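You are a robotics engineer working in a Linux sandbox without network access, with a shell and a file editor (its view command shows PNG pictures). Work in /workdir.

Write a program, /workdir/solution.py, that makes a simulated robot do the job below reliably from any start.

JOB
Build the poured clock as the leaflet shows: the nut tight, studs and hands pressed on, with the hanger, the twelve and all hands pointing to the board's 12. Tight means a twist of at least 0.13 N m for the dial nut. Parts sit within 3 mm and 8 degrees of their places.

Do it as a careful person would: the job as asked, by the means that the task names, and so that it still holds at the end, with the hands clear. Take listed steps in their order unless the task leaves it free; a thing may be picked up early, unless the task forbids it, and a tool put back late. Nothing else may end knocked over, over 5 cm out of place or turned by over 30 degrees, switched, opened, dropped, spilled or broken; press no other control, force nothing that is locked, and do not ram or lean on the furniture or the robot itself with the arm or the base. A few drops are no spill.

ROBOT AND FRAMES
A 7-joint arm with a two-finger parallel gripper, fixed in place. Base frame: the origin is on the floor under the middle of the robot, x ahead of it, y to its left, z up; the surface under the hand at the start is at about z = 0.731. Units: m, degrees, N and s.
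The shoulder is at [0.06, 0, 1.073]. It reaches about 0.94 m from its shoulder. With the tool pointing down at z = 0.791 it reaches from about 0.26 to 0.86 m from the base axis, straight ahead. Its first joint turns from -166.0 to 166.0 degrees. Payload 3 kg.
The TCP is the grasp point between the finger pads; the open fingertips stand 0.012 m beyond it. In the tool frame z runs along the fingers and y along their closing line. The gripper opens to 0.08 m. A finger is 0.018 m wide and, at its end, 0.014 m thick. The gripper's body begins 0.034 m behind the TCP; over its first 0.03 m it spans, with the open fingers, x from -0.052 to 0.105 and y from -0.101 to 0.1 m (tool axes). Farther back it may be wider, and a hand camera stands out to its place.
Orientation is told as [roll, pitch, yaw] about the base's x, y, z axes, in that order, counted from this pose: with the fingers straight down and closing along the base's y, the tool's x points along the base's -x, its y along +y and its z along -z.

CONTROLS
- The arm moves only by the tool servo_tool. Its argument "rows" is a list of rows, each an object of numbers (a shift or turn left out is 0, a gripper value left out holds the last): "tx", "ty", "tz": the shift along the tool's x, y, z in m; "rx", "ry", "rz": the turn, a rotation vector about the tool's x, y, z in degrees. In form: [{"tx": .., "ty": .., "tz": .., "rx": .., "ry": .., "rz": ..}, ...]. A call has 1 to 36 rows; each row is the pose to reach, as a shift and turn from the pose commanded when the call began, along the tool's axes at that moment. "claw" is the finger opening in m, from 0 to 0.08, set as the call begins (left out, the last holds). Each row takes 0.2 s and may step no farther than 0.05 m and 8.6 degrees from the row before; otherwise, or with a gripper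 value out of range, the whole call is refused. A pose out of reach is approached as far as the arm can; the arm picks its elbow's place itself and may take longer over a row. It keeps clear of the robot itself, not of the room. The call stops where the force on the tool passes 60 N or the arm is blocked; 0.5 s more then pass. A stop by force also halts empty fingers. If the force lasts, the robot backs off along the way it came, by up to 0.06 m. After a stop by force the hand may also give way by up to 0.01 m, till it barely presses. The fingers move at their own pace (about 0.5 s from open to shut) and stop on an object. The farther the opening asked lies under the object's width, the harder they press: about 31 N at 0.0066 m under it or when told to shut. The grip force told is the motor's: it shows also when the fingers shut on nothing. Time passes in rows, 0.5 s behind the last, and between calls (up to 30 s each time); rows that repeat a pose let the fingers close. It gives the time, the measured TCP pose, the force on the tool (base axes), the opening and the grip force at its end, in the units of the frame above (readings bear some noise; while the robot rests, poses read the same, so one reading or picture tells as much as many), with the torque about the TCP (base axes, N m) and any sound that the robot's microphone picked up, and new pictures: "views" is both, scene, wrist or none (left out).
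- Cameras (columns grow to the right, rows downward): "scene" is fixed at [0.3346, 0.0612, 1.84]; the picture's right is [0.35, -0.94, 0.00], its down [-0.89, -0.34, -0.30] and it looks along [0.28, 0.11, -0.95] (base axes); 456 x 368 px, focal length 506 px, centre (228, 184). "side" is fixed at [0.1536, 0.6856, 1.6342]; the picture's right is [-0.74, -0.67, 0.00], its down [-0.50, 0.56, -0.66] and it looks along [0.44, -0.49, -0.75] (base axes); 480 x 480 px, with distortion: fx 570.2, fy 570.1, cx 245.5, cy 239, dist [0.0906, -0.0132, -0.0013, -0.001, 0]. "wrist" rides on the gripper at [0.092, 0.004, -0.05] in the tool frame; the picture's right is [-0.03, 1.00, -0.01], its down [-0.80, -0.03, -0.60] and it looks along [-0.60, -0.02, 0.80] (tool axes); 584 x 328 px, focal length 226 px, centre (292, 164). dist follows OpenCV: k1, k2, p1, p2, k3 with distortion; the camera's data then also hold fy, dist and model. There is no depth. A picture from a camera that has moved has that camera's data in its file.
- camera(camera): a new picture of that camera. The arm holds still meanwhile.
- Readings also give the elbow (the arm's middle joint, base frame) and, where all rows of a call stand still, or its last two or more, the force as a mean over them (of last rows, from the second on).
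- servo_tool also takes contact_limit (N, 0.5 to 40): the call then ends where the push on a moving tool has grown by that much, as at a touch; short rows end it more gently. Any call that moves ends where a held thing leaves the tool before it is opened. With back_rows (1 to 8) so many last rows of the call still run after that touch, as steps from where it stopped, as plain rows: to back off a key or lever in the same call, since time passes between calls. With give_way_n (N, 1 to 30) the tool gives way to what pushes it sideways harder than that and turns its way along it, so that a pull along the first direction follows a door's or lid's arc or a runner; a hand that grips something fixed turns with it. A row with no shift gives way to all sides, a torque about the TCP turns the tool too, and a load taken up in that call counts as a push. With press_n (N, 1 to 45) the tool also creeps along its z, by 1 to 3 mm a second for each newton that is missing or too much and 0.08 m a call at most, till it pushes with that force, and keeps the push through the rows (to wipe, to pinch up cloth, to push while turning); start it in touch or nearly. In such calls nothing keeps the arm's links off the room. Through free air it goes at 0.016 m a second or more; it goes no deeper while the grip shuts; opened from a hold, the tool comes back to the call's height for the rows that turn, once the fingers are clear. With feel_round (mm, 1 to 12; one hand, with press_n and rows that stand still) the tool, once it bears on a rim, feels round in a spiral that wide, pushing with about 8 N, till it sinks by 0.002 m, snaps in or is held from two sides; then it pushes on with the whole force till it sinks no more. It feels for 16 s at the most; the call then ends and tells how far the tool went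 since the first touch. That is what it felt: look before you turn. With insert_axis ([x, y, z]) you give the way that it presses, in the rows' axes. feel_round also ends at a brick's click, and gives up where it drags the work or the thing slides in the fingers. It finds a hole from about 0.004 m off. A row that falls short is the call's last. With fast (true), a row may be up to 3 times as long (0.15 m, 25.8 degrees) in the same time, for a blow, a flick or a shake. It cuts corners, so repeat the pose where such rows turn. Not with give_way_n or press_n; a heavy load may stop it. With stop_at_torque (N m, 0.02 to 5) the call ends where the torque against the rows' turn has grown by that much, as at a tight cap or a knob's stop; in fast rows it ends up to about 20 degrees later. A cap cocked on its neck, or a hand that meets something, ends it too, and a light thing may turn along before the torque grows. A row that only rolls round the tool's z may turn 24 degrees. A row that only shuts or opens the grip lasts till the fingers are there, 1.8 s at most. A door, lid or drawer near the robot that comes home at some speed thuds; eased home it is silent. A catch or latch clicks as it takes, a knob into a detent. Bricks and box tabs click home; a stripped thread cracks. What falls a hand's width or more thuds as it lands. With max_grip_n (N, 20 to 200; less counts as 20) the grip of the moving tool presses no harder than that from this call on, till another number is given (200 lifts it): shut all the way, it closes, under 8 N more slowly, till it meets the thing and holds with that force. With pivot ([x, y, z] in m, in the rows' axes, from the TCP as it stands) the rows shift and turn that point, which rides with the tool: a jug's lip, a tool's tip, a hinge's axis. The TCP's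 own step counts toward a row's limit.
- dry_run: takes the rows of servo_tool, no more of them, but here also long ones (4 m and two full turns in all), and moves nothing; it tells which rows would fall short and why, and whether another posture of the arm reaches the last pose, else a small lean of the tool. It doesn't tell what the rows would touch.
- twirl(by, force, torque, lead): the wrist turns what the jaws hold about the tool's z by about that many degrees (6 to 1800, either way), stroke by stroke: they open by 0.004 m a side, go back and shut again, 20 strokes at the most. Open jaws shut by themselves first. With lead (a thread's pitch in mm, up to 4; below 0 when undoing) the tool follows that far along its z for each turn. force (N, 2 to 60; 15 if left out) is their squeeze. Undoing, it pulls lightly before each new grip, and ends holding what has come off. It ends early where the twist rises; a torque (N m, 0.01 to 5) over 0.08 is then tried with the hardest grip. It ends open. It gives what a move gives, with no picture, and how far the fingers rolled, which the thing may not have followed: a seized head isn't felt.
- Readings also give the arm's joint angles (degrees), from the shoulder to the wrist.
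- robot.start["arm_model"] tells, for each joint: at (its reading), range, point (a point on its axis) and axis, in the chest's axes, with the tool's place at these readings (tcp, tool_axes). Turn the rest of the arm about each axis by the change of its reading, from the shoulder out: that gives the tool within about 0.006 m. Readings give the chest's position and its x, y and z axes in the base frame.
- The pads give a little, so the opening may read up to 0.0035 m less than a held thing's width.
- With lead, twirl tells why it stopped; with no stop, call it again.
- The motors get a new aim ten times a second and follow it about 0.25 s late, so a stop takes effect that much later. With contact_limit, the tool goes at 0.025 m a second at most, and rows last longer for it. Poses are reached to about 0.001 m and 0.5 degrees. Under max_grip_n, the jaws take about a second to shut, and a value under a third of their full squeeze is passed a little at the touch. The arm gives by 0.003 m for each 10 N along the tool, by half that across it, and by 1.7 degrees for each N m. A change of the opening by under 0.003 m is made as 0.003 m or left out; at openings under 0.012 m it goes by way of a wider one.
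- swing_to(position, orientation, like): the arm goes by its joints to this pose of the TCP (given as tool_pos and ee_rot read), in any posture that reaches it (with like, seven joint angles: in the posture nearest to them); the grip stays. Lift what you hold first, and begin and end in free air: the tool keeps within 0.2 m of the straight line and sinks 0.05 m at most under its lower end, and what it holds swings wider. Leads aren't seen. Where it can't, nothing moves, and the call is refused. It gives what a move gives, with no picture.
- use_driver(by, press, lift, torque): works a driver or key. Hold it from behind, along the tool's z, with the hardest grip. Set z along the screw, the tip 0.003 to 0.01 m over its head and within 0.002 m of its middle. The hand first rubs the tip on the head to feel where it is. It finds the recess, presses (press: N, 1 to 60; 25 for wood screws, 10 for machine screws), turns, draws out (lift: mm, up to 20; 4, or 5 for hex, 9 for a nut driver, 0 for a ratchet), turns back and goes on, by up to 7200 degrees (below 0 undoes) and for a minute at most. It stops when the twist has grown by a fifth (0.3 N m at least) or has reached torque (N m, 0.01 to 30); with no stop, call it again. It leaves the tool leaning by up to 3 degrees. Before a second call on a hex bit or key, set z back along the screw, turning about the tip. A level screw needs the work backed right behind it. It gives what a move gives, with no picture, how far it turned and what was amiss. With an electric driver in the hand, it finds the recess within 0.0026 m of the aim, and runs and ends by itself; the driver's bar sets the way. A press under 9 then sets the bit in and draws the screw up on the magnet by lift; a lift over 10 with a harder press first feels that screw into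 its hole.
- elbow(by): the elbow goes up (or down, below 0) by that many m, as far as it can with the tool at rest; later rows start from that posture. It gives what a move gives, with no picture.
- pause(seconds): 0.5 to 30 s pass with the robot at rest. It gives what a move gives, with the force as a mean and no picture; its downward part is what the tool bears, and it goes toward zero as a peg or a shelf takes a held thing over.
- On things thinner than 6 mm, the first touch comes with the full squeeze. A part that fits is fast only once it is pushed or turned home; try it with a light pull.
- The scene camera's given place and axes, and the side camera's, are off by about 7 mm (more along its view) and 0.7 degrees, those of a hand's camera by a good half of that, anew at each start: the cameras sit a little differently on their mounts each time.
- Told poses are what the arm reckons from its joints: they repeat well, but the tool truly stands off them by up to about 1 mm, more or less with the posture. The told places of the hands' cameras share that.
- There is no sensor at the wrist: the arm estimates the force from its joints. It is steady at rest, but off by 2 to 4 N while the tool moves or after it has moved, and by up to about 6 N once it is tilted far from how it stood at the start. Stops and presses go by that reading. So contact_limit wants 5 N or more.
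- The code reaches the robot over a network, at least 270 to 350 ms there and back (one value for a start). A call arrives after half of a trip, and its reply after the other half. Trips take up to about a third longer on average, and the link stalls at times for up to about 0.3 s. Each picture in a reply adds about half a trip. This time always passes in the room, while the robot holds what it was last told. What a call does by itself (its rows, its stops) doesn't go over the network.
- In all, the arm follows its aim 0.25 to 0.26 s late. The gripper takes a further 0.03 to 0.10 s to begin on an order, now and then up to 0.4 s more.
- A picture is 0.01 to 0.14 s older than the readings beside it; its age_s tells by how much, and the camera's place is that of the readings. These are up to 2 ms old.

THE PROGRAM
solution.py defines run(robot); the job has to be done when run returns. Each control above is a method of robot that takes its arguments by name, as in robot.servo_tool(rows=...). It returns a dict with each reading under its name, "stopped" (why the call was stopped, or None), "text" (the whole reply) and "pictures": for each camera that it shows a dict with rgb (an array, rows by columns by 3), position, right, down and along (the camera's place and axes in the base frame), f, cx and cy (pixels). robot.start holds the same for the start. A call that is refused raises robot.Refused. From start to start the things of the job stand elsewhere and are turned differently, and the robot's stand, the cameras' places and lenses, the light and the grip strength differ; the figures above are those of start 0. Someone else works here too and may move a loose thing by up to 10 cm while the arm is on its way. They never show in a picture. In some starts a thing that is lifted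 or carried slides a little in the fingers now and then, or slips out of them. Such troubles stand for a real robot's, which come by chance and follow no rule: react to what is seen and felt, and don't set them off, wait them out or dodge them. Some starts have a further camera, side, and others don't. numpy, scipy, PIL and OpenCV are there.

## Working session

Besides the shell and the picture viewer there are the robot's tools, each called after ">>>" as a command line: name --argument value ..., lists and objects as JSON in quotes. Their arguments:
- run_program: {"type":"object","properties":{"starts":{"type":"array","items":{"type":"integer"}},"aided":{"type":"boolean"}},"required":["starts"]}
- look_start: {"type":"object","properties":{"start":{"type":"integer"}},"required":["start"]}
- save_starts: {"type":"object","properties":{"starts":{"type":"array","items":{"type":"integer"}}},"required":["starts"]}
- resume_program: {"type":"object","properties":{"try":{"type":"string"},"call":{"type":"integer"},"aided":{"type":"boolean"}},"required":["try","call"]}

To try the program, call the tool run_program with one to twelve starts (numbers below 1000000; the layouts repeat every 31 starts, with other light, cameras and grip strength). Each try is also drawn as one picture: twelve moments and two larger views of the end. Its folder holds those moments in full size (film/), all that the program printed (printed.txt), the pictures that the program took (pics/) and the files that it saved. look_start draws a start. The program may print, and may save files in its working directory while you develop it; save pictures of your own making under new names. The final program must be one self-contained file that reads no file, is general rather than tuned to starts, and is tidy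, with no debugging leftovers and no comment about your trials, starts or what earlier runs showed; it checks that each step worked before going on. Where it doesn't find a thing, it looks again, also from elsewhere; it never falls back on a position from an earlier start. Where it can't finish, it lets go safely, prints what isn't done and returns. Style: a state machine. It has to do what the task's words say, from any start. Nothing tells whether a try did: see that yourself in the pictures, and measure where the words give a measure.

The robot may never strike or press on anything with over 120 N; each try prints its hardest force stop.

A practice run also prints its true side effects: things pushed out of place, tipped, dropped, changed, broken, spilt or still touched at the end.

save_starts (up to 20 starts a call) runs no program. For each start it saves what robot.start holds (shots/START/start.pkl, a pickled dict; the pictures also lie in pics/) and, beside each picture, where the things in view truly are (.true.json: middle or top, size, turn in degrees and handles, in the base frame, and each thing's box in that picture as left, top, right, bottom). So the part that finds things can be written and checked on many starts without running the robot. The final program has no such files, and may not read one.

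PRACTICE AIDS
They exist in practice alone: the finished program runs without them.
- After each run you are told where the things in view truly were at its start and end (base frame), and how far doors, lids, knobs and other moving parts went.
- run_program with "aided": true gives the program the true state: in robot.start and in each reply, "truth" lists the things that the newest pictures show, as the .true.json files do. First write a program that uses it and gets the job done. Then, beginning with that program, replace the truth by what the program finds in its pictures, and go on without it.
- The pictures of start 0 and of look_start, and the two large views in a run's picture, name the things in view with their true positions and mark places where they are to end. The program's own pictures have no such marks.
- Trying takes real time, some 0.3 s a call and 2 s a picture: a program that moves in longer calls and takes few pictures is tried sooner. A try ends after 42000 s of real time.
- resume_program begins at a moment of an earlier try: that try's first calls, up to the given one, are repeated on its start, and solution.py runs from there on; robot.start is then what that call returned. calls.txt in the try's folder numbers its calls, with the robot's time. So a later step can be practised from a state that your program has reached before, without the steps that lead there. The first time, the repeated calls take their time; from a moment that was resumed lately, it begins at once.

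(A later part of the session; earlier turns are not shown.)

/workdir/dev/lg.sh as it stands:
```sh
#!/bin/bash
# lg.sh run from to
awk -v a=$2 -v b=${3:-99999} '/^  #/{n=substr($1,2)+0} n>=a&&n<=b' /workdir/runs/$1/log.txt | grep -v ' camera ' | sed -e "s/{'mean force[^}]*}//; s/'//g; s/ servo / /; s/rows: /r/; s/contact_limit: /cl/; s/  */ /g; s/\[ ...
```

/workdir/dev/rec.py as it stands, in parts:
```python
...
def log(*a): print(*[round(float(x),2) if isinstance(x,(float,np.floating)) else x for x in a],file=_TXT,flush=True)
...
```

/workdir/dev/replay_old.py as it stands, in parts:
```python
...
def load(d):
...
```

>>> run_program --starts '[0,1,4,6,10,12,23,26]' --aided true

```text
start 0: the program ran to its end; ended at 1038 s after 552 calls; force stops 0; side effects: none; picture: runs/028_start0/film.png
truly, at the start (base frame, m): clock hanger middle [0.712, 0.405, 0.764], turned -60.0 degrees; rubber washer middle [0.623, 0.353, 0.763], turned -60.0 degrees; poured clock face middle [0.87, 0.022, 0.801], turned -56.0 degrees; brass washer middle [0.593, 0.401, 0.762], turned -64.0 degrees; dial nut middle [0.56, 0.317, 0.761], turned 118.0 degrees; hour stud middle [0.691, 0.019, 0.76], turned -50.0 degrees; hour stud middle [0.713, -0.019, 0.76], turned -127.0 degrees; hour stud middle [0.735, -0.058, 0.76], turned 94.0 degrees; hour stud middle [0.758, -0.096, 0.76], turned 160.0 degrees; hour hand middle [0.493, 0.41, 0.762], turned 126.0 degrees; minute hand middle [0.614, 0.482, 0.762], turned -59.0 degrees; second hand middle [0.524, 0.504, 0.764], turned -60.0 degrees
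truly, at the end (base frame, m): clock hanger middle [0.731, 0.24, 0.802], turned -60.0 degrees; rubber washer middle [0.715, 0.231, 0.811], turned -78.0 degrees; poured clock face middle [0.716, 0.231, 0.815], turned -61.0 degrees; brass washer middle [0.715, 0.231, 0.819], turned -65.0 degrees; dial nut middle [0.716, 0.231, 0.823], turned -114.0 degrees; hour stud middle [0.775, 0.264, 0.821], turned -46.0 degrees; hour stud middle [0.749, 0.172, 0.821], turned -127.0 degrees; hour stud middle [0.657, 0.198, 0.821], turned 93.0 degrees; hour stud middle [0.683, 0.29, 0.821], turned 160.0 degrees; hour hand middle [0.727, 0.238, 0.83], turned -60.0 degrees; minute hand middle [0.739, 0.244, 0.837], turned -60.0 degrees; second hand middle [0.74, 0.245, 0.845], turned -61.0 degrees; clock movement middle [0.716, 0.231, 0.819], turned -60.0 degrees; clock work board middle [0.7, 0.221, 0.772], turned -60.0 degrees; clock leaflet middle [0.924, 0.352, 0.864], turned -60.0 degrees
hanger: done
rubber washer: done
face: done
brass washer: done
dial nut: done
stud at 12, carry: a move was stopped in row 3: the held thing left the tool; the commanded pose is now the measured one
stud at 12: done
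stud at 3: done
stud at 6: done
stud at 9: done
hour hand: done
minute hand: done
second hand: done
The clock is built.

start 1: the program ran to its end; ended at 806 s after 441 calls; force stops 0; side effects: none; picture: runs/028_start1/film.png
truly, at the start (base frame, m): clock hanger middle [0.76, -0.047, 0.759], turned -60.0 degrees; rubber washer middle [0.655, -0.045, 0.757], turned -91.0 degrees; poured clock face middle [0.697, -0.453, 0.796], turned 92.0 degrees; brass washer middle [0.656, 0.012, 0.757], turned -89.0 degrees; dial nut middle [0.583, -0.044, 0.755], turned 104.0 degrees; hour stud middle [0.539, -0.37, 0.755], turned -24.0 degrees; hour stud middle [0.538, -0.415, 0.755], turned -160.0 degrees; hour stud middle [0.538, -0.46, 0.755], turned 129.0 degrees; hour stud middle [0.537, -0.505, 0.755], turned 180.0 degrees; hour hand middle [0.573, 0.075, 0.757], turned 107.0 degrees; minute hand middle [0.712, 0.069, 0.757], turned -91.0 degrees; second hand middle [0.648, 0.137, 0.758], turned -91.0 degrees
truly, at the end (base frame, m): clock hanger middle [0.691, -0.201, 0.797], turned -89.0 degrees; rubber washer middle [0.672, -0.201, 0.807], turned -105.0 degrees; poured clock face middle [0.673, -0.201, 0.811], turned -91.0 degrees; brass washer middle [0.672, -0.201, 0.814], turned -90.0 degrees; dial nut middle [0.673, -0.201, 0.818], turned -44.0 degrees; hour stud middle [0.741, -0.202, 0.816], turned -24.0 degrees; hour stud middle [0.672, -0.269, 0.816], turned -160.0 degrees; hour stud middle [0.605, -0.2, 0.816], turned 129.0 degrees; hour stud middle [0.674, -0.133, 0.816], turned -180.0 degrees; hour hand middle [0.686, -0.201, 0.826], turned -91.0 degrees; minute hand middle [0.699, -0.202, 0.833], turned -91.0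 degrees; second hand middle [0.701, -0.202, 0.841], turned -91.0 degrees; clock movement middle [0.673, -0.201, 0.815], turned -91.0 degrees; clock work board middle [0.653, -0.2, 0.767], turned -91.0 degrees; clock leaflet middle [0.914, -0.188, 0.858], turned -91.0 degrees
hanger: done
rubber washer: done
face: done
brass washer: done
dial nut: done
stud at 12: done
stud at 3: done
stud at 6: done
stud at 9: done
hour hand: done
minute hand: done
second hand: done
The clock is built.

start 4: the program ran to its end; ended at 873 s after 499 calls; force stops 0; side effects: none; picture: runs/028_start4/film.png
truly, at the start (base frame, m): clock hanger middle [0.77, 0.266, 0.764], turned -59.0 degrees; rubber washer middle [0.679, 0.211, 0.762], turned -59.0 degrees; poured clock face middle [0.934, -0.127, 0.802], turned -95.0 degrees; brass washer middle [0.65, 0.261, 0.762], turned 119.0 degrees; dial nut middle [0.617, 0.171, 0.76], turned 134.0 degrees; hour stud middle [0.755, -0.131, 0.76], turned -140.0 degrees; hour stud middle [0.779, -0.17, 0.76], turned 14.0 degrees; hour stud middle [0.803, -0.21, 0.76], turned -75.0 degrees; hour stud middle [0.826, -0.249, 0.76], turned -150.0 degrees; hour hand middle [0.549, 0.27, 0.762], turned -55.0 degrees; minute hand middle [0.667, 0.34, 0.762], turned -59.0 degrees; second hand middle [0.574, 0.364, 0.764], turned -59.0 degrees
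truly, at the end (base frame, m): clock hanger middle [0.793, 0.097, 0.803], turned -59.0 degrees; rubber washer middle [0.778, 0.087, 0.812], turned -47.0 degrees; poured clock face middle [0.778, 0.087, 0.817], turned -60.0 degrees; brass washer middle [0.777, 0.087, 0.82], turned 117.0 degrees; dial nut middle [0.777, 0.087, 0.824], turned 131.0 degrees; hour stud middle [0.838, 0.122, 0.822], turned -140.0 degrees; hour stud middle [0.812, 0.028, 0.822], turned 14.0 degrees; hour stud middle [0.718, 0.053, 0.822], turned -76.0 degrees; hour stud middle [0.743, 0.147, 0.822], turned 91.0 degrees; hour hand middle [0.789, 0.094, 0.832], turned -59.0 degrees; minute hand middle [0.801, 0.101, 0.839], turned -60.0 degrees; second hand middle [0.802, 0.102, 0.847], turned -59.0 degrees; clock movement middle [0.777, 0.087, 0.821], turned -59.0 degrees; clock work board middle [0.76, 0.077, 0.772], turned -59.0 degrees; clock leaflet middle [1.001, 0.207, 0.863], turned -59.0 degrees
hanger: done
rubber washer: done
face, grip face: the jaws did not close on its rim
face: done
brass washer: done
dial nut: done
stud at 12: done
stud at 3: done
stud at 6: done
stud at 9: done
hour hand: done
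minute hand: done
second hand: done
The clock is built.

start 6: the program ran to its end; ended at 811 s after 453 calls; force stops 0; side effects: none; picture: runs/028_start6/film.png
truly, at the start (base frame, m): clock hanger middle [0.712, 0.541, 0.761], turned -51.0 degrees; rubber washer middle [0.63, 0.473, 0.759], turned -51.0 degrees; poured clock face middle [0.929, 0.178, 0.799], turned -61.0 degrees; brass washer middle [0.593, 0.517, 0.759], turned -54.0 degrees; dial nut middle [0.573, 0.427, 0.757], turned -55.0 degrees; hour stud middle [0.754, 0.148, 0.757], turned 65.0 degrees; hour stud middle [0.783, 0.112, 0.757], turned -122.0 degrees; hour stud middle [0.812, 0.077, 0.757], turned -119.0 degrees; hour stud middle [0.841, 0.042, 0.757], turned -9.0 degrees; hour hand middle [0.491, 0.508, 0.759], turned 115.0 degrees; minute hand middle [0.599, 0.599, 0.759], turned -37.0 degrees; second hand middle [0.496, 0.615, 0.761], turned -32.0 degrees; clock movement middle [0.744, 0.366, 0.817], turned -51.0 degrees
truly, at the end (base frame, m): poured clock face middle [0.743, 0.366, 0.813], turned -50.0 degrees; dial nut middle [0.744, 0.366, 0.821], turned -113.0 degrees; hour stud middle [0.796, 0.41, 0.819], turned -159.0 degrees; hour stud middle [0.788, 0.313, 0.819], turned -122.0 degrees; hour stud middle [0.691, 0.321, 0.819], turned -118.0 degrees; hour stud middle [0.699, 0.418, 0.819], turned -10.0 degrees; hour hand middle [0.754, 0.375, 0.829], turned -50.0 degrees; minute hand middle [0.765, 0.384, 0.836], turned -50.0 degrees; second hand middle [0.767, 0.384, 0.844], turned -52.0 degrees; clock work board middle [0.729, 0.354, 0.769], turned -51.0 degrees; clock leaflet middle [0.931, 0.52, 0.86], turned -51.0 degrees
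hanger: done
rubber washer: done
face: done
brass washer: done
dial nut: done
stud at 12: done
stud at 3: done
stud at 6: done
stud at 9: done
hour hand: done
minute hand: done
second hand: done
The clock is built.

start 10: the program ran to its end; ended at 1483 s after 751 calls; force stops 0; side effects: none; picture: runs/028_start10/film.png
truly, at the start (base frame, m): clock hanger middle [0.692, 0.551, 0.757], turned -51.0 degrees; rubber washer middle [0.612, 0.486, 0.755], turned -51.0 degrees; poured clock face middle [0.905, 0.203, 0.794], turned 135.0 degrees; brass washer middle [0.578, 0.53, 0.755], turned -54.0 degrees; dial nut middle [0.557, 0.441, 0.753], turned 119.0 degrees; hour stud middle [0.73, 0.168, 0.753], turned 52.0 degrees; hour stud middle [0.758, 0.134, 0.753], turned -145.0 degrees; hour stud middle [0.786, 0.099, 0.753], turned -128.0 degrees; hour stud middle [0.814, 0.065, 0.753], turned 66.0 degrees; hour hand middle [0.48, 0.522, 0.755], turned -22.0 degrees; minute hand middle [0.583, 0.608, 0.755], turned -51.0 degrees; second hand middle [0.492, 0.619, 0.756], turned -51.0 degrees
truly, at the end (base frame, m): clock hanger middle [0.735, 0.392, 0.795], turned -50.0 degrees; rubber washer middle [0.721, 0.381, 0.804], turned -71.0 degrees; poured clock face middle [0.721, 0.381, 0.808], turned -56.0 degrees; brass washer middle [0.721, 0.381, 0.811], turned 176.0 degrees; dial nut middle [0.722, 0.381, 0.815], turned 43.0 degrees; hour stud middle [0.777, 0.419, 0.813], turned -173.0 degrees; hour stud middle [0.759, 0.325, 0.813], turned -146.0 degrees; hour stud middle [0.666, 0.343, 0.813], turned -128.0 degrees; hour stud middle [0.684, 0.436, 0.813], turned 68.0 degrees; hour hand middle [0.732, 0.389, 0.823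], turned -51.0 degrees; minute hand middle [0.742, 0.397, 0.83], turned -51.0 degrees; second hand middle [0.744, 0.399, 0.838], turned -52.0 degrees; clock movement middle [0.722, 0.381, 0.812], turned -51.0 degrees; clock work board middle [0.707, 0.369, 0.764], turned -51.0 degrees; clock leaflet middle [0.909, 0.532, 0.856], turned -51.0 degrees
hanger: done
rubber washer: done
face: done
brass washer: done
dial nut: done
stud at 12: done
stud at 3: done
stud at 6: done
stud at 9: done
hour hand: done
minute hand: done
second hand: done
The clock is built.

start 12: the program ran to its end; ended at 808 s after 473 calls; force stops 0; side effects: none; picture: runs/028_start12/film.png
truly, at the start (base frame, m): clock hanger middle [0.466, 0.729, 0.762], turned -46.0 degrees; rubber washer middle [0.389, 0.655, 0.761], turned -46.0 degrees; poured clock face middle [0.718, 0.385, 0.801], turned -55.0 degrees; brass washer middle [0.348, 0.697, 0.76], turned -44.0 degrees; dial nut middle [0.335, 0.603, 0.759], turned 126.0 degrees; hour stud middle [0.538, 0.336, 0.758], turned 3.0 degrees; hour stud middle [0.57, 0.302, 0.758], turned 131.0 degrees; hour stud middle [0.602, 0.269, 0.758], turned -111.0 degrees; hour stud middle [0.633, 0.236, 0.758], turned 46.0 degrees; hour hand middle [0.241, 0.684, 0.76], turned 120.0 degrees; minute hand middle [0.351, 0.78, 0.76], turned -27.0 degrees; second hand middle [0.252, 0.783, 0.762], turned -46.0 degrees
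truly, at the end (base frame, m): clock hanger middle [0.524, 0.569, 0.802], turned -43.0 degrees; rubber washer middle [0.511, 0.555, 0.811], turned -37.0 degrees; poured clock face middle [0.512, 0.555, 0.815], turned -49.0 degrees; brass washer middle [0.511, 0.555, 0.819], turned -47.0 degrees; dial nut middle [0.511, 0.555, 0.823], turned -93.0 degrees; hour stud middle [0.565, 0.6, 0.821], turned 1.0 degrees; hour stud middle [0.557, 0.502, 0.821], turned 129.0 degrees; hour stud middle [0.459, 0.51, 0.821], turned -113.0 degrees; hour stud middle [0.466, 0.608, 0.821], turned 46.0 degrees; hour hand middle [0.521, 0.565, 0.831], turned -45.0 degrees; minute hand middle [0.531, 0.574, 0.838], turned -47.0 degrees; second hand middle [0.533, 0.576, 0.846], turned -47.0 degrees; clock movement middle [0.511, 0.555, 0.819], turned -45.0 degrees; clock work board middle [0.497, 0.542, 0.77], turned -46.0 degrees; clock leaflet middle [0.705, 0.72, 0.861], turned -46.0 degrees
hanger: done
rubber washer: done
face: done
brass washer: done
dial nut: done
stud at 12: done
stud at 3: done
stud at 6: done
stud at 9: done
hour hand: done
minute hand: done
second hand: done
The clock is built.

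start 23: the program ran to its end; ended at 887 s after 482 calls; force stops 0; side effects: none; picture: runs/028_start23/film.png
truly, at the start (base frame, m): clock hanger middle [0.223, 0.753, 0.759], turned -6.0 degrees; rubber washer middle [0.212, 0.649, 0.758], turned -6.0 degrees; poured clock face middle [0.628, 0.65, 0.797], turned 16.0 degrees; brass washer middle [0.155, 0.656, 0.757], turned -6.0 degrees; dial nut middle [0.204, 0.578, 0.756], turned 156.0 degrees; hour stud middle [0.523, 0.505, 0.755], turned -70.0 degrees; hour stud middle [0.568, 0.5, 0.755], turned -44.0 degrees; hour stud middle [0.612, 0.496, 0.755], turned 95.0 degrees; hour stud middle [0.657, 0.491, 0.755], turned 111.0 degrees; hour hand middle [0.091, 0.578, 0.758], turned 4.0 degrees; minute hand middle [0.028, 0.662, 0.758], turned 8.0 degrees; second hand middle [0.103, 0.717, 0.759], turned 11.0 degrees
truly, at the end (base frame, m): clock hanger middle [0.368, 0.67, 0.798], turned -8.0 degrees; rubber washer middle [0.365, 0.652, 0.807], turned -21.0 degrees; poured clock face middle [0.365, 0.652, 0.811], turned -6.0 degrees; brass washer middle [0.365, 0.652, 0.815], turned -9.0 degrees; dial nut middle [0.365, 0.652, 0.818], turned -11.0 degrees; hour stud middle [0.372, 0.719, 0.817], turned -69.0 degrees; hour stud middle [0.432, 0.645, 0.817], turned -43.0 degrees; hour stud middle [0.358, 0.585, 0.817], turned 91.0 degrees; hour stud middle [0.297, 0.659, 0.817], turned 112.0 degrees; hour hand middle [0.367, 0.665, 0.826], turned -7.0 degrees; minute hand middle [0.028, 0.662, 0.758], turned 8.0 degrees; second hand middle [0.103, 0.717, 0.759], turned 11.0 degrees; clock movement middle [0.365, 0.652, 0.815], turned -6.0 degrees
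hanger: done
rubber washer: done
face: done
brass washer: done
dial nut: done
stud at 12: done
stud at 3: done
stud at 6: done
stud at 9: done
hour hand: done
minute hand, grip: it cannot be gripped where it lies
minute hand, grip: it cannot be gripped where it lies
minute hand, grip: it cannot be gripped where it lies
minute hand, grip: it cannot be gripped where it lies
minute hand, grip: it cannot be gripped where it lies
minute hand, grip: it cannot be gripped where it lies
minute hand, grip: it cannot be gripped where it lies
Not done: minute hand, second hand

start 26: the program ran to its end; ended at 945 s after 515 calls; force stops 0; side effects: none; picture: runs/028_start26/film.png
truly, at the start (base frame, m): clock hanger middle [0.624, 0.547, 0.77], turned 32.0 degrees; rubber washer middle [0.558, 0.479, 0.768], turned -47.0 degrees; poured clock face middle [0.881, 0.203, 0.808], turned 112.0 degrees; brass washer middle [0.518, 0.523, 0.768], turned 143.0 degrees; dial nut middle [0.505, 0.429, 0.766], turned -44.0 degrees; hour stud middle [0.702, 0.161, 0.766], turned -117.0 degrees; hour stud middle [0.733, 0.128, 0.766], turned 119.0 degrees; hour stud middle [0.764, 0.095, 0.766], turned -126.0 degrees; hour stud middle [0.795, 0.061, 0.766], turned -136.0 degrees; hour hand middle [0.418, 0.51, 0.768], turned -49.0 degrees; minute hand middle [0.52, 0.602, 0.768], turned -47.0 degrees; second hand middle [0.426, 0.607, 0.769], turned -47.0 degrees
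truly, at the end (base frame, m): clock hanger middle [0.696, 0.395, 0.809], turned -44.0 degrees; rubber washer middle [0.683, 0.381, 0.818], turned -66.0 degrees; poured clock face middle [0.683, 0.381, 0.822], turned -49.0 degrees; brass washer middle [0.683, 0.381, 0.826], turned 132.0 degrees; dial nut middle [0.683, 0.382, 0.83], turned 170.0 degrees; hour stud middle [0.735, 0.426, 0.828], turned -120.0 degrees; hour stud middle [0.728, 0.329, 0.828], turned 120.0 degrees; hour stud middle [0.631, 0.336, 0.828], turned -127.0 degrees; hour stud middle [0.637, 0.433, 0.828], turned -136.0 degrees; hour hand middle [0.693, 0.391, 0.838], turned -47.0 degrees; minute hand middle [0.703, 0.4, 0.844], turned -48.0 degrees; second hand middle [0.705, 0.401, 0.853], turned -48.0 degrees; clock movement middle [0.683, 0.382, 0.826], turned -48.0 degrees; clock work board middle [0.669, 0.369, 0.777], turned -48.0 degrees; clock leaflet middle [0.861, 0.547, 0.868], turned -48.0 degrees
hanger: done
rubber washer: done
face: done
brass washer: done
dial nut: done
stud at 12: done
stud at 3: done
stud at 6: done
stud at 9: done
hour hand: done
minute hand: done
second hand: done
The clock is built.
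```

```bash
cd /workdir/dev; ./sm.sh 028
```

```text
--- 028_start0
26 hanger felt; face in hand scene 0.9 [ 0.6 -0.2 0. ] 1.54; 228 dial nut:slacken; 245 dial nut:aim face; 259 dial nut:tighten; 286 dial nut:let go; 288 dial nut:check; 302 stud at 12 carry a move was stopped in row 3: the held thing left the tool; the commanded p; 303 stud at 12:recover; 306 stud at 12:find; 308 stud at 12:grip; 316 stud at 12:carry; 316 stud at 12 in hand 0.62 2.62 -0.0; 322 stud at 12 felt; 322 stud at 12 felt; 395 stud at 6 in hand 1.0 -1.16 -0.0; strokes 0:280 1:280 2:14 0:280 1:99 2:12 3:47 0:280 1:170 2:19 3:56; press 33 17 23 17 19 20 9
--- 028_start1
26 hanger felt; face in hand scene 0.86 [ 0.2 -3.4 0. ] 0.42; 381 hour hand felt; strokes 0:280 1:11 2:225 3:6; press 40 14 15 15 0 0 0
--- 028_start10
60 rubber washer:press down; 67 rubber washer:check; face in hand scene 0.64 [ 0.2 -0.9 0. ] 0.83; 132 brass washer in hand 0.74 -1.19 -0.0; 155 dial nut in hand 0.74 -1.19 0.0; 244 dial nut:slacken; 261 dial nut:aim face; 275 dial nut:tighten; 302 dial nut:let go; 304 dial nut:check; 308 dial nut:slacken; 325 dial nut:aim face; 339 dial nut:tighten; 366 dial nut:let go; 368 dial nut:check; 372 dial nut:slacken; 389 dial nut:aim face; 403 dial nut:tighten; 426 dial nut:let go; 428 dial nut:check; 432 dial nut:slacken; 449 dial nut:aim face; 463 dial nut:tighten; 493 dial nut:let go; 495 dial nut:check; 615 stud at 9 in hand 1.0 -1.02 -0.0; strokes 0:280 1:32 2:136 3:46 0:280 1:218 2:8 3:35 0:280 1:273 2:8 3:9 1:211 2:278 3:13 1:129 0:280 1:47 2:25 3:12; press 17 21 7 10 34 30 17
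--- 028_start12
face in hand scene 0.86 [ 1.1 -1.6 0. ] 0.87; 122 dial nut in hand 0.5 0.27 0.0; 357 hour hand in hand 0.79 1.14 0.8; strokes 1:89 2:51 3:8; press 15 12 12 22 37 38 35
--- 028_start23
face in hand scene 0.87 [-0.5 0. 0. ] 1.11; 207 dial nut:slacken; 224 dial nut:aim face; 238 dial nut:tighten; 264 dial nut:let go; 266 dial nut:check; 354 stud at 6 in hand 1.0 -1.21 0.0; 445 minute hand grip it cannot be gripped where it lies; 445 minute hand:recover; 448 minute hand:find; 450 minute hand:grip; 450 minute hand grip it cannot be gripped where it lies; 450 minute hand:recover; 453 minute hand:find; 455 minute hand:grip; 455 minute hand grip it cannot be gripped where it lies; 455 minute hand:recover; 458 minute hand:find; 460 minute hand:grip; 460 minute hand grip it cannot be gripped where it lies; 460 minute hand:recover; 463 minute hand:find; 465 minute hand:grip; 465 minute hand grip it cannot be gripped where it lies; 465 minute hand:recover; 468 minute hand:find; 470 minute hand:grip; 470 minute hand grip it cannot be gripped where it lies; 470 minute hand:recover; 473 minute hand:find; 475 minute hand:grip; 475 minute hand grip it cannot be gripped where it lies; 475 minute hand:recover; strokes 0:280 0:280 1:2 2:73 3:7 0:280 1:109 2:25 3:44; press 19 29 22 16 1
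--- 028_start26
28 hanger felt; face in hand scene 0.89 [ 0.7 -2.7 0. ] 0.85; 113 brass washer in hand 0.85 -1.59 0.0; 136 dial nut in hand 0.68 -1.21 -0.0; 236 dial nut:slacken; 253 dial nut:aim face; 258 dial nut:tighten; 285 dial nut:let go; 287 dial nut:check; strokes 1:157 2:5 3:6 0:280 1:176 2:13 3:5; press 11 12 8 12 8 13 7
--- 028_start4
68 face grip face the jaws did not close on its rim; 71 face:recover; 87 face:grip face; face in hand scene 0.92 [-0.3 -3.6 0. ] 0.31; 119 brass washer in hand 0.57 -0.62 0.0; 119 brass washer in hand 0.54 -0.53 0.0; 312 stud at 3:press stud; 332 stud at 3:check; strokes 0:280 1:279 2:115 3:39; press 55 53 48 44 45 5 5 0
--- 028_start6
face in hand scene 0.11 [-10. 15.9 0. ] 16.3; face in hand side 0.83 [-1.2 1.7 0. ] 1.07; 102 brass washer in hand 0.78 -1.04 0.0; 125 dial nut in hand 0.73 -1.86 -0.0; 299 stud at 6 in hand 1.0 -1.11 -0.0; strokes 0:280 1:83 2:11 3:9; press 21 23 13 7 20 10 8
```

```bash
cd /workdir/dev; cat > nut.py <<'E'
import sys,pickle,glob,numpy as np
def wrap(a): return (a+180)%360-180
for d in sorted(glob.glob(f'/workdir/runs/{sys.argv[1]}*')):
    L,S,off=pickle.load(open(d+'/log.pkl','rb'));st={s[0]:s[1] for s in S};state=None;last={};out=[];yaw=0;g=0
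    for i,(n,k,o) in enumerate(L):
        if i+off-1 in st:
            state=st[i+off-1]
            if state=='tighten': out.append('\n  T f%+d h%+d:'%(wrap(last['poured clock face']-b),wrap(last['clock hanger']-b)))
        now=dict(last)
        for t in o.get('truth',[]):
            if 'yaw' in t: now[t['name']]=t['yaw']
        b=now.get('clock work board',0)
        if state=='tighten' and n=='servo_tool' and 'claw' not in k and o['grip_force']>10:
            h=(yaw-o['ee_rot'][2]+20)%360-20;g=o['grip_force']
            out.append('%s%d/n%d/f%d'%('*' if o['stopped'] else '',h,(last['dial nut']-now['dial nut']+40)%360-40,wrap(last['poured clock face']-now['poured clock face'])))
        if 'ee_rot' in o: yaw=o['ee_rot'][2]
        last=now
    print(d[-12:],'grip',g,' '.join(out))
E
python3 nut.py 028; ./lg.sh 028_start4 68 76 170
```

```text
s/028_start0 grip 30.9 
  T f+2 h-1: 280/n280/f0 *280/n280/f3 *14/n15/f-1 279/n68/f4 *99/n0/f0 *12/n-14/f-1 *46/n1/f0 49/n4/f2 
  T f+2 h+2: 280/n280/f1 *169/n168/f1 *18/n19/f0 *55/n30/f0 49/n25/f2
s/028_start1 grip 42.9 
  T f+1 h+3: 280/n280/f0 *10/n10/f0 *224/n224/f0 *6/n-4/f0 49/n16/f1
/028_start10 grip 41.6 
  T f+2 h+2: 280/n280/f9 *31/n32/f0 *135/n135/f2 *46/n46/f1 49/n14/f2 
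  T f+2 h+5: 279/n280/f9 *217/n218/f3 *7/n7/f0 *35/n23/f0 49/n9/f2 
  T f+2 h+7: 280/n281/f4 *273/n273/f5 *8/n2/f-1 *9/n7/f0 49/n13/f2 
  T f+2 h+6: *211/n211/f2 *278/n278/f4 *12/n13/f0 49/n49/f3 
  T f+2 h+6: *129/n129/f3 280/n280/f1 *47/n47/f0 *25/n26/f0 *11/n12/f-1 49/n49/f3
/028_start12 grip 60.0 
  T f+1 h+3: *89/n89/f0 *50/n51/f0 *8/n8/f0 49/n50/f3
/028_start23 grip 56.7 
  T f+1 h-1: 280/n281/f1 279/n278/f3 *1/n-7/f-1 *73/n51/f0 *7/n-12/f0 49/n13/f2 
  T f+2 h-1: 280/n280/f1 *109/n109/f-1 *25/n25/f1 *44/n44/f-1 49/n49/f2
/028_start26 grip 62.1 
  T f-1 h+5: *157/n156/f2 *5/n6/f-1 *6/n6/f0 49/n17/f2 
  T f+2 h+6: 280/n280/f1 *175/n176/f-1 *12/n13/f1 *5/n5/f-1 49/n49/f3
s/028_start4 grip 33.2 
  T f+1 h+0: 280/n280/f1 *278/n278/f-1 *115/n113/f0 *38/n38/f0 49/n11/f1
s/028_start6 grip 43.9 
  T f+3 h-1: 279/n280/f2 *82/n80/f-1 *10/n15/f0 *8/n6/f-1 49/n29/f2
 examine 1.03 1.0 [24.4 -271.6 55.6] 18.14
== 68 face : turn face
== 68 face : grip face
 #69 133s {r19, claw: 0.08} [-27.6 -197.2 117.3] [-64.1 0. 34.9] F [-0.2, 0.4, -1.8] o 79.6 0.1 
 #70 136s {r10, cl10} [-11.8 -219.9 88. ] [-64. 0. 34.8] F [-0.7, -0.8, -2.1] o 79.6 0.0 
 T poured face [25.9 -273.2 58.3] yaw 18 tilt 0 z [55.2 61.3]
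 #71 138s {r1, claw: 0.0} [-11. -220.7 92. ] [-65.1 -0.1 34.7] F [-0.3, -2.1, 2.9] o 7.4 32.7 
 T poured face [33.7 -284. 65.5] yaw 17 tilt 18 z [27.4 103.5]
 TROUBLE grip face the jaws did not close on its rim
== 71 face : recover
 #72 139s {r1, claw: 0.03} [-10.4 -221. 91.2] [-65.2 -0.1 34.7] F [-1.4, -0.1, -1.4] o 30.4 0.4 
 T poured face [35. -285.9 62.4] yaw 18 tilt 12 z [36.7 88.1]
 #73 140s {r1, claw: 0.055} [-10.4 -221. 92.1] [-65.2 -0.1 34.7] F [0.2, -1.0, -1.4] o 55.4 0.5 
 T poured face [34.6 -284.5 60.3] yaw 18 tilt 5 z [46.9 73.7]
 #74 142s {r1, claw: 0.08} [-10.4 -221. 92. ] [-65.2 -0.1 34.7] F [0.3, -1.0, -1.2] o 80.0 0.2 
 T poured face [34.6 -284.5 58.3] yaw 18 tilt 0 z [55.2 61.3]
 #75 143s {r4} [-29.7 -192.5 104.3] [-64.1 -0.2 35.2] F [0.5, -0.5, -2.5] o 80.0 0.0 
 #76 145s {r2} [-30.4 -193.2 186.2] [-64. -0.1 35.2] F [-1.8, -0.8, -0.6] o 80.0 0.1 
== 76 face : find
```

```bash
cd /workdir/dev; ./lg.sh 028_start0 300 330 170 | grep -vE 'T (minute|second|dial|brass|rubber|poured|leaflet|hanger|movement|work)'; ./lg.sh 028_start4 268 296 120 | grep '#'
```

```text
 #300 635s {r1} [-134.4 -179.6 41.4] [0.1 -0.1 0.2] F [0.5, -0.5, 0.6] o 23.8 0.0 
 #301 637s {r5, cl8.0} [-134.7 -180.3 27.8] [0. -0.1 0.2] F [0.4, 1.1, 0.8] o 23.8 0.1 
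 #302 638s {r1, claw: 0.0} [-134.7 -180.1 27.9] [0. -0.1 0.2] F [0.5, 1.0, 0.7] o 10.2 30.7 
 hold [-0.5 0.4 15.1] -1.19 30.7
== 302 stud at 12 : carry
 #303 640s {r3} [-134.9 -179.8 53.4] [0. -0.1 0.2] F [1.6, 0.8, -0.4] o 0.0 24.4 stopped in row 3: the held thing left the tool; the commanded pose is now the measured on
 TROUBLE carry a move was stopped in row 3: the held thing left the tool; the commanded pose is now the measured one
== 303 stud at 12 : recover
 #304 641s {r1, claw: 0.02} [-134.9 -179.8 53.3] [0. -0.1 0.2] F [1.5, 0.7, -0.5] o 20.1 0.1 
 #305 643s {r4} [-135.4 -179.6 90. ] [0.1 -0.1 0.2] F [1.2, 0.2, 0.0] o 20.1 0.2 
 #306 644s {r3} [-134.6 -180.1 187.2] [0. -0.1 0.2] F [0.9, -0.1, 0.0] o 20.1 0.1 
== 306 stud at 12 : find
 #307 646s {r5, claw: 0.06} [-87.2 -180.1 71.3] [0.1 -0.1 0.2] F [0.7, 1.2, 0.3] o 59.8 0.0 
 examine 1.01 0.91 [-134.4 -180.5 12. ] -180.0
== 308 stud at 12 : grip
 grasp 0 2.5 0 0 0 0
 #309 648s {r2} [-134.1 -180.8 54. ] [0. -0.3 0.2] F [1.2, 0.5, -0.6] o 59.8 0.0 
 before grip 0.76 [0.1 0. -0. ]
 #311 650s {r1, claw: 0.024} [-134.3 -181.1 53.8] [0. -0.1 -0.1] F [0.4, -0.1, -1.0] o 24.1 0.0 
 #312 651s {r1} [-134.4 -181.1 45.4] [0. -0.1 -0.2] F [0.4, 0.3, 0.0] o 24.1 0.1 
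 #313 652s {r1} [-134.1 -180.8 43.9] [0. -0.1 -0.2] F [1.0, -0.2, 0.1] o 24.1 0.2 
 #314 653s {r1} [-134.3 -180.7 41.7] [0. -0.1 -0.2] F [0.6, 0.5, 0.5] o 24.1 0.1 
 #315 655s {r5, cl8.0} [-133.8 -180.3 26.8] [0. -0.1 -0.1] F [0.8, -0.1, -1.5] o 24.1 0.0 
 #316 656s {r1, claw: 0.0} [-133.9 -180.4 26.7] [0. -0.1 -0.2] F [0.7, -0.1, -0.7] o 10.2 31.2 
 hold [0.5 -0.3 14. ] -1.19 31.2
== 316 stud at 12 : carry
 #317 658s {r3} [-134.5 -180.6 54. ] [0. -0.1 -0.1] F [0.4, 1.3, -0.2] o 10.2 30.6 
 T hour stud [-135.1 -179.8 42.3] yaw 12 tilt 0 z [35. 49.7]
 #318 661s {r9} [72.3 -1.7 114.4] [0.1 -0.2 -0.2] F [1.0, 2.2, 0.3] o 10.2 30.9 
 T hour stud [71.2 -2. 101.4] yaw 12 tilt 0 z [94. 108.7]
 in hand 0.62 2.62 -0.0
 #320 662s {r1} [74.5 -2.5 108.1] [0. -0.1 -0.2] F [0.5, 0.7, -1.5] o 10.2 30.3 
 T hour stud [73.6 -2.2 95. ] yaw 12 tilt 0 z [87.7 102.4]
 #321 664s {r1} [74.4 -2.3 105.4] [0. -0.1 -0.1] F [0.2, 0.3, -0.7] o 10.2 31.0 
 T hour stud [73.6 -2.2 92.9] yaw 12 tilt 0 z [84.5 100.3]
 #322 665s {r1} [74.6 -2.3 103.5] [0. -0.1 -0.2] F [1.1, 1.4, -0.6] o 10.2 31.3 
 T hour stud [73.6 -2.2 90.8] yaw 12 tilt 0 z [82.4 98.2]
== 322 stud at 12 : lower
 #323 667s {r5, cl6} [74.7 -2.1 97.2] [0.1 -0.1 -0.2] F [-0.3, -0.8, 0.8] o 10.2 31.0 stopped in row 5: touch
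 T hour stud [73.6 -2.2 84.5] yaw 12 tilt 0 z [76.1 91.9]
 lowered [0.1 0.4 6. ] 5.99 [-0.3 -0.8 0.8] 
 #324 678s {r2, press_n: 7, feel_round: 3} [73.1 -1.8 93.7] [-0.4 0.3 -0.4] F [0.6, -0.1, 1.5] o 10.2 30.8 stopped in row 2: it sank and bears again, or is held from two 
 T hour stud [72.7 -1.7 80.3] yaw 12 tilt 2 z [72.9 88.7]
 felt [-1.4 -0.1 2.6] stopped in row 2: it sank and bears again, or is held from two sides; the commanded pose is now the measured one
 #325 680s {r2, cl6} [73.1 -1.9 93.8] [-0.4 0.3 -0.4] F [-0.5, -1.6, 1.8] o 10.2 30.9 stopped in row 2: touch
 lowered [-1.3 -0.2 2.7] 2.69 [-0.5 -1.6 1.8] 
 #326 691s {r2, press_n: 7, feel_round: 3} [73.3 -0.7 93.5] [-0.8 0.4 -0.6] F [-0.5, -2.7, 0.2] o 10.2 31.1 stopped in row 2: it sank and bears again, or is held from two
 T hour stud [72.3 -0.2 80.3] yaw 11 tilt 3 z [71.8 88.7]
 felt [-1.8 0.9 2.4] stopped in row 2: it sank and bears again, or is held from two sides; the commanded pose is now the measured one
 #327 692s {r1, cl6} [73.5 -0.8 92.8] [-0.8 0.3 -0.6] F [-1.6, -3.0, 4.4] o 10.2 31.0 
 T hour stud [73.2 -0.8 79.2] yaw 11 tilt 3 z [71.8 87.7]
 lowered [-1.5 0.9 1.8] 1.79 [-1.6 -3. 4.4] 
== 327 stud at 12 : press stud
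 #328 694s {r1, claw: 0.02} [73.3 -0.7 93.5] [-0.8 0.4 -0.6] F [0.8, -1.0, -1.2] o 20.1 0.0 
 T hour stud [70.8 -0.6 80.3] yaw 14 tilt 0 z [72.9 88.7]
 #329 695s {r2} [73.5 -0.7 110.4] [-0.8 0.4 -0.6] F [0.1, 1.4, -0.5] o 20.1 0.1 
 #330 697s {r1, claw: 0.08} [73.6 -0.9 110.4] [-0.8 0.4 -0.6] F [0.1, 1.3, -0.5] o 79.9 0.0 
 #269 539s {r16, claw: 0.06} [-87.9 -228.2 69.8] [-0.1 -0.1 0.3] F [-1.1, 0.2, -2.7] o 60.1 0.0 
 #271 541s {r2} [-134.2 -228.1 52.2] [-0.1 -0.3 0.3] F [-0.2, 0.6, -1.0] o 60.1 0.1 
 #273 542s {r1, claw: 0.024} [-134.3 -228.2 52.2] [-0.1 -0.1 0.3] F [0.7, -0.3, -1.5] o 24.2 0.0 
 #274 544s {r1} [-133.7 -228.2 44.2] [-0.1 -0.1 0.3] F [-2.7, 0.6, -2.3] o 24.2 0.0 
 #275 545s {r1} [-135.2 -228.3 43.3] [-0.1 -0.1 0.3] F [-0.6, -0.8, -2.0] o 24.2 0.0 
 #276 546s {r1} [-135.1 -227.2 40.9] [-0.1 -0.1 0.3] F [-1.1, -0.2, -1.8] o 24.2 0.0 
 #277 548s {r5, cl8.0} [-134.8 -227.2 26.5] [0. -0.1 0.3] F [-1.7, 1.0, -1.0] o 24.2 0.0 
 #278 549s {r1, claw: 0.0} [-134.9 -227.4 26.5] [-0.1 -0.1 0.3] F [-1.5, 0.9, -0.8] o 10.1 33.1 
 #279 550s {r3} [-135.3 -227.4 51.9] [0. -0.1 0.3] F [-1.5, -0.9, -2.4] o 10.1 33.1 
 #280 553s {r8} [-0.4 -71.8 113.1] [0. -0.1 0.3] F [0.0, 1.0, -3.3] o 10.1 33.3 
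 #282 554s {r1} [-0.2 -71.9 107.1] [0. -0.1 0.3] F [0.0, 0.2, -3.6] o 10.1 33.0 
 #283 555s {r1} [-0.3 -72. 104.7] [0. -0.1 0.3] F [-0.8, 0.2, -2.2] o 10.1 32.8 
 #284 556s {r1} [-0.5 -71.8 102.7] [0. -0.1 0.3] F [-1.9, -0.7, -2.0] o 10.1 32.6 
 #285 558s {r5, cl6} [0.3 -72. 91.7] [-0.1 -0.2 0.3] F [-2.3, 1.3, 1.5] o 10.1 33.3 
 #286 560s {r1, claw: 0.02} [-0.7 -72. 89.6] [-0.1 -0.2 0.3] F [-1.9, 0.5, -1.9] o 20.3 0.0 
 #287 561s {r2} [-0.3 -72.3 110.3] [-0.1 -0.2 0.3] F [-1.5, -1.6, -3.0] o 20.3 0.2 
 #288 562s {r1, claw: 0.08} [-0.3 -72.4 110.4] [-0.1 -0.2 0.3] F [-1.5, -1.6, -2.6] o 80.0 0.0 
 #289 564s {r6} [-18.6 -31.1 108.2] [-6. 0. 24.1] F [-0.1, 0.2, -3.3] o 80.0 0.0 
 #290 565s {r1} [-18.9 -31.2 101.4] [-5.9 0. 24.1] F [-0.7, -1.0, -1.7] o 80.0 0.0 
 #291 566s {r1} [-18.8 -31.1 99.6] [-5.9 0. 24.1] F [-1.0, -1.3, -1.6] o 80.0 0.1 
 #292 568s {r1} [-18.9 -31.1 97.7] [-5.9 0. 24.1] F [-0.5, -1.6, -2.9] o 80.0 0.1 
 #293 569s {r2} [-18.5 -31.3 96.3] [-6.2 -0.1 24. ] F [-1.3, -0.4, 0.2] o 80.0 0.1 
 #294 570s {r2} [-18. -31.5 95.7] [-6.4 -0.1 24. ] F [-2.5, -1.2, 4.7] o 79.6 0.1 
 #295 571s {r2} [-18.3 -31.5 95.7] [-6.2 -0.2 24.3] F [-3.1, 1.0, 8.3] o 80.0 0.2 
 #296 572s {r2} [-18.3 -31.5 95.6] [-6.4 -0.2 24.3] F [-3.9, 1.4, 11.5] o 80.0 0.0 
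```

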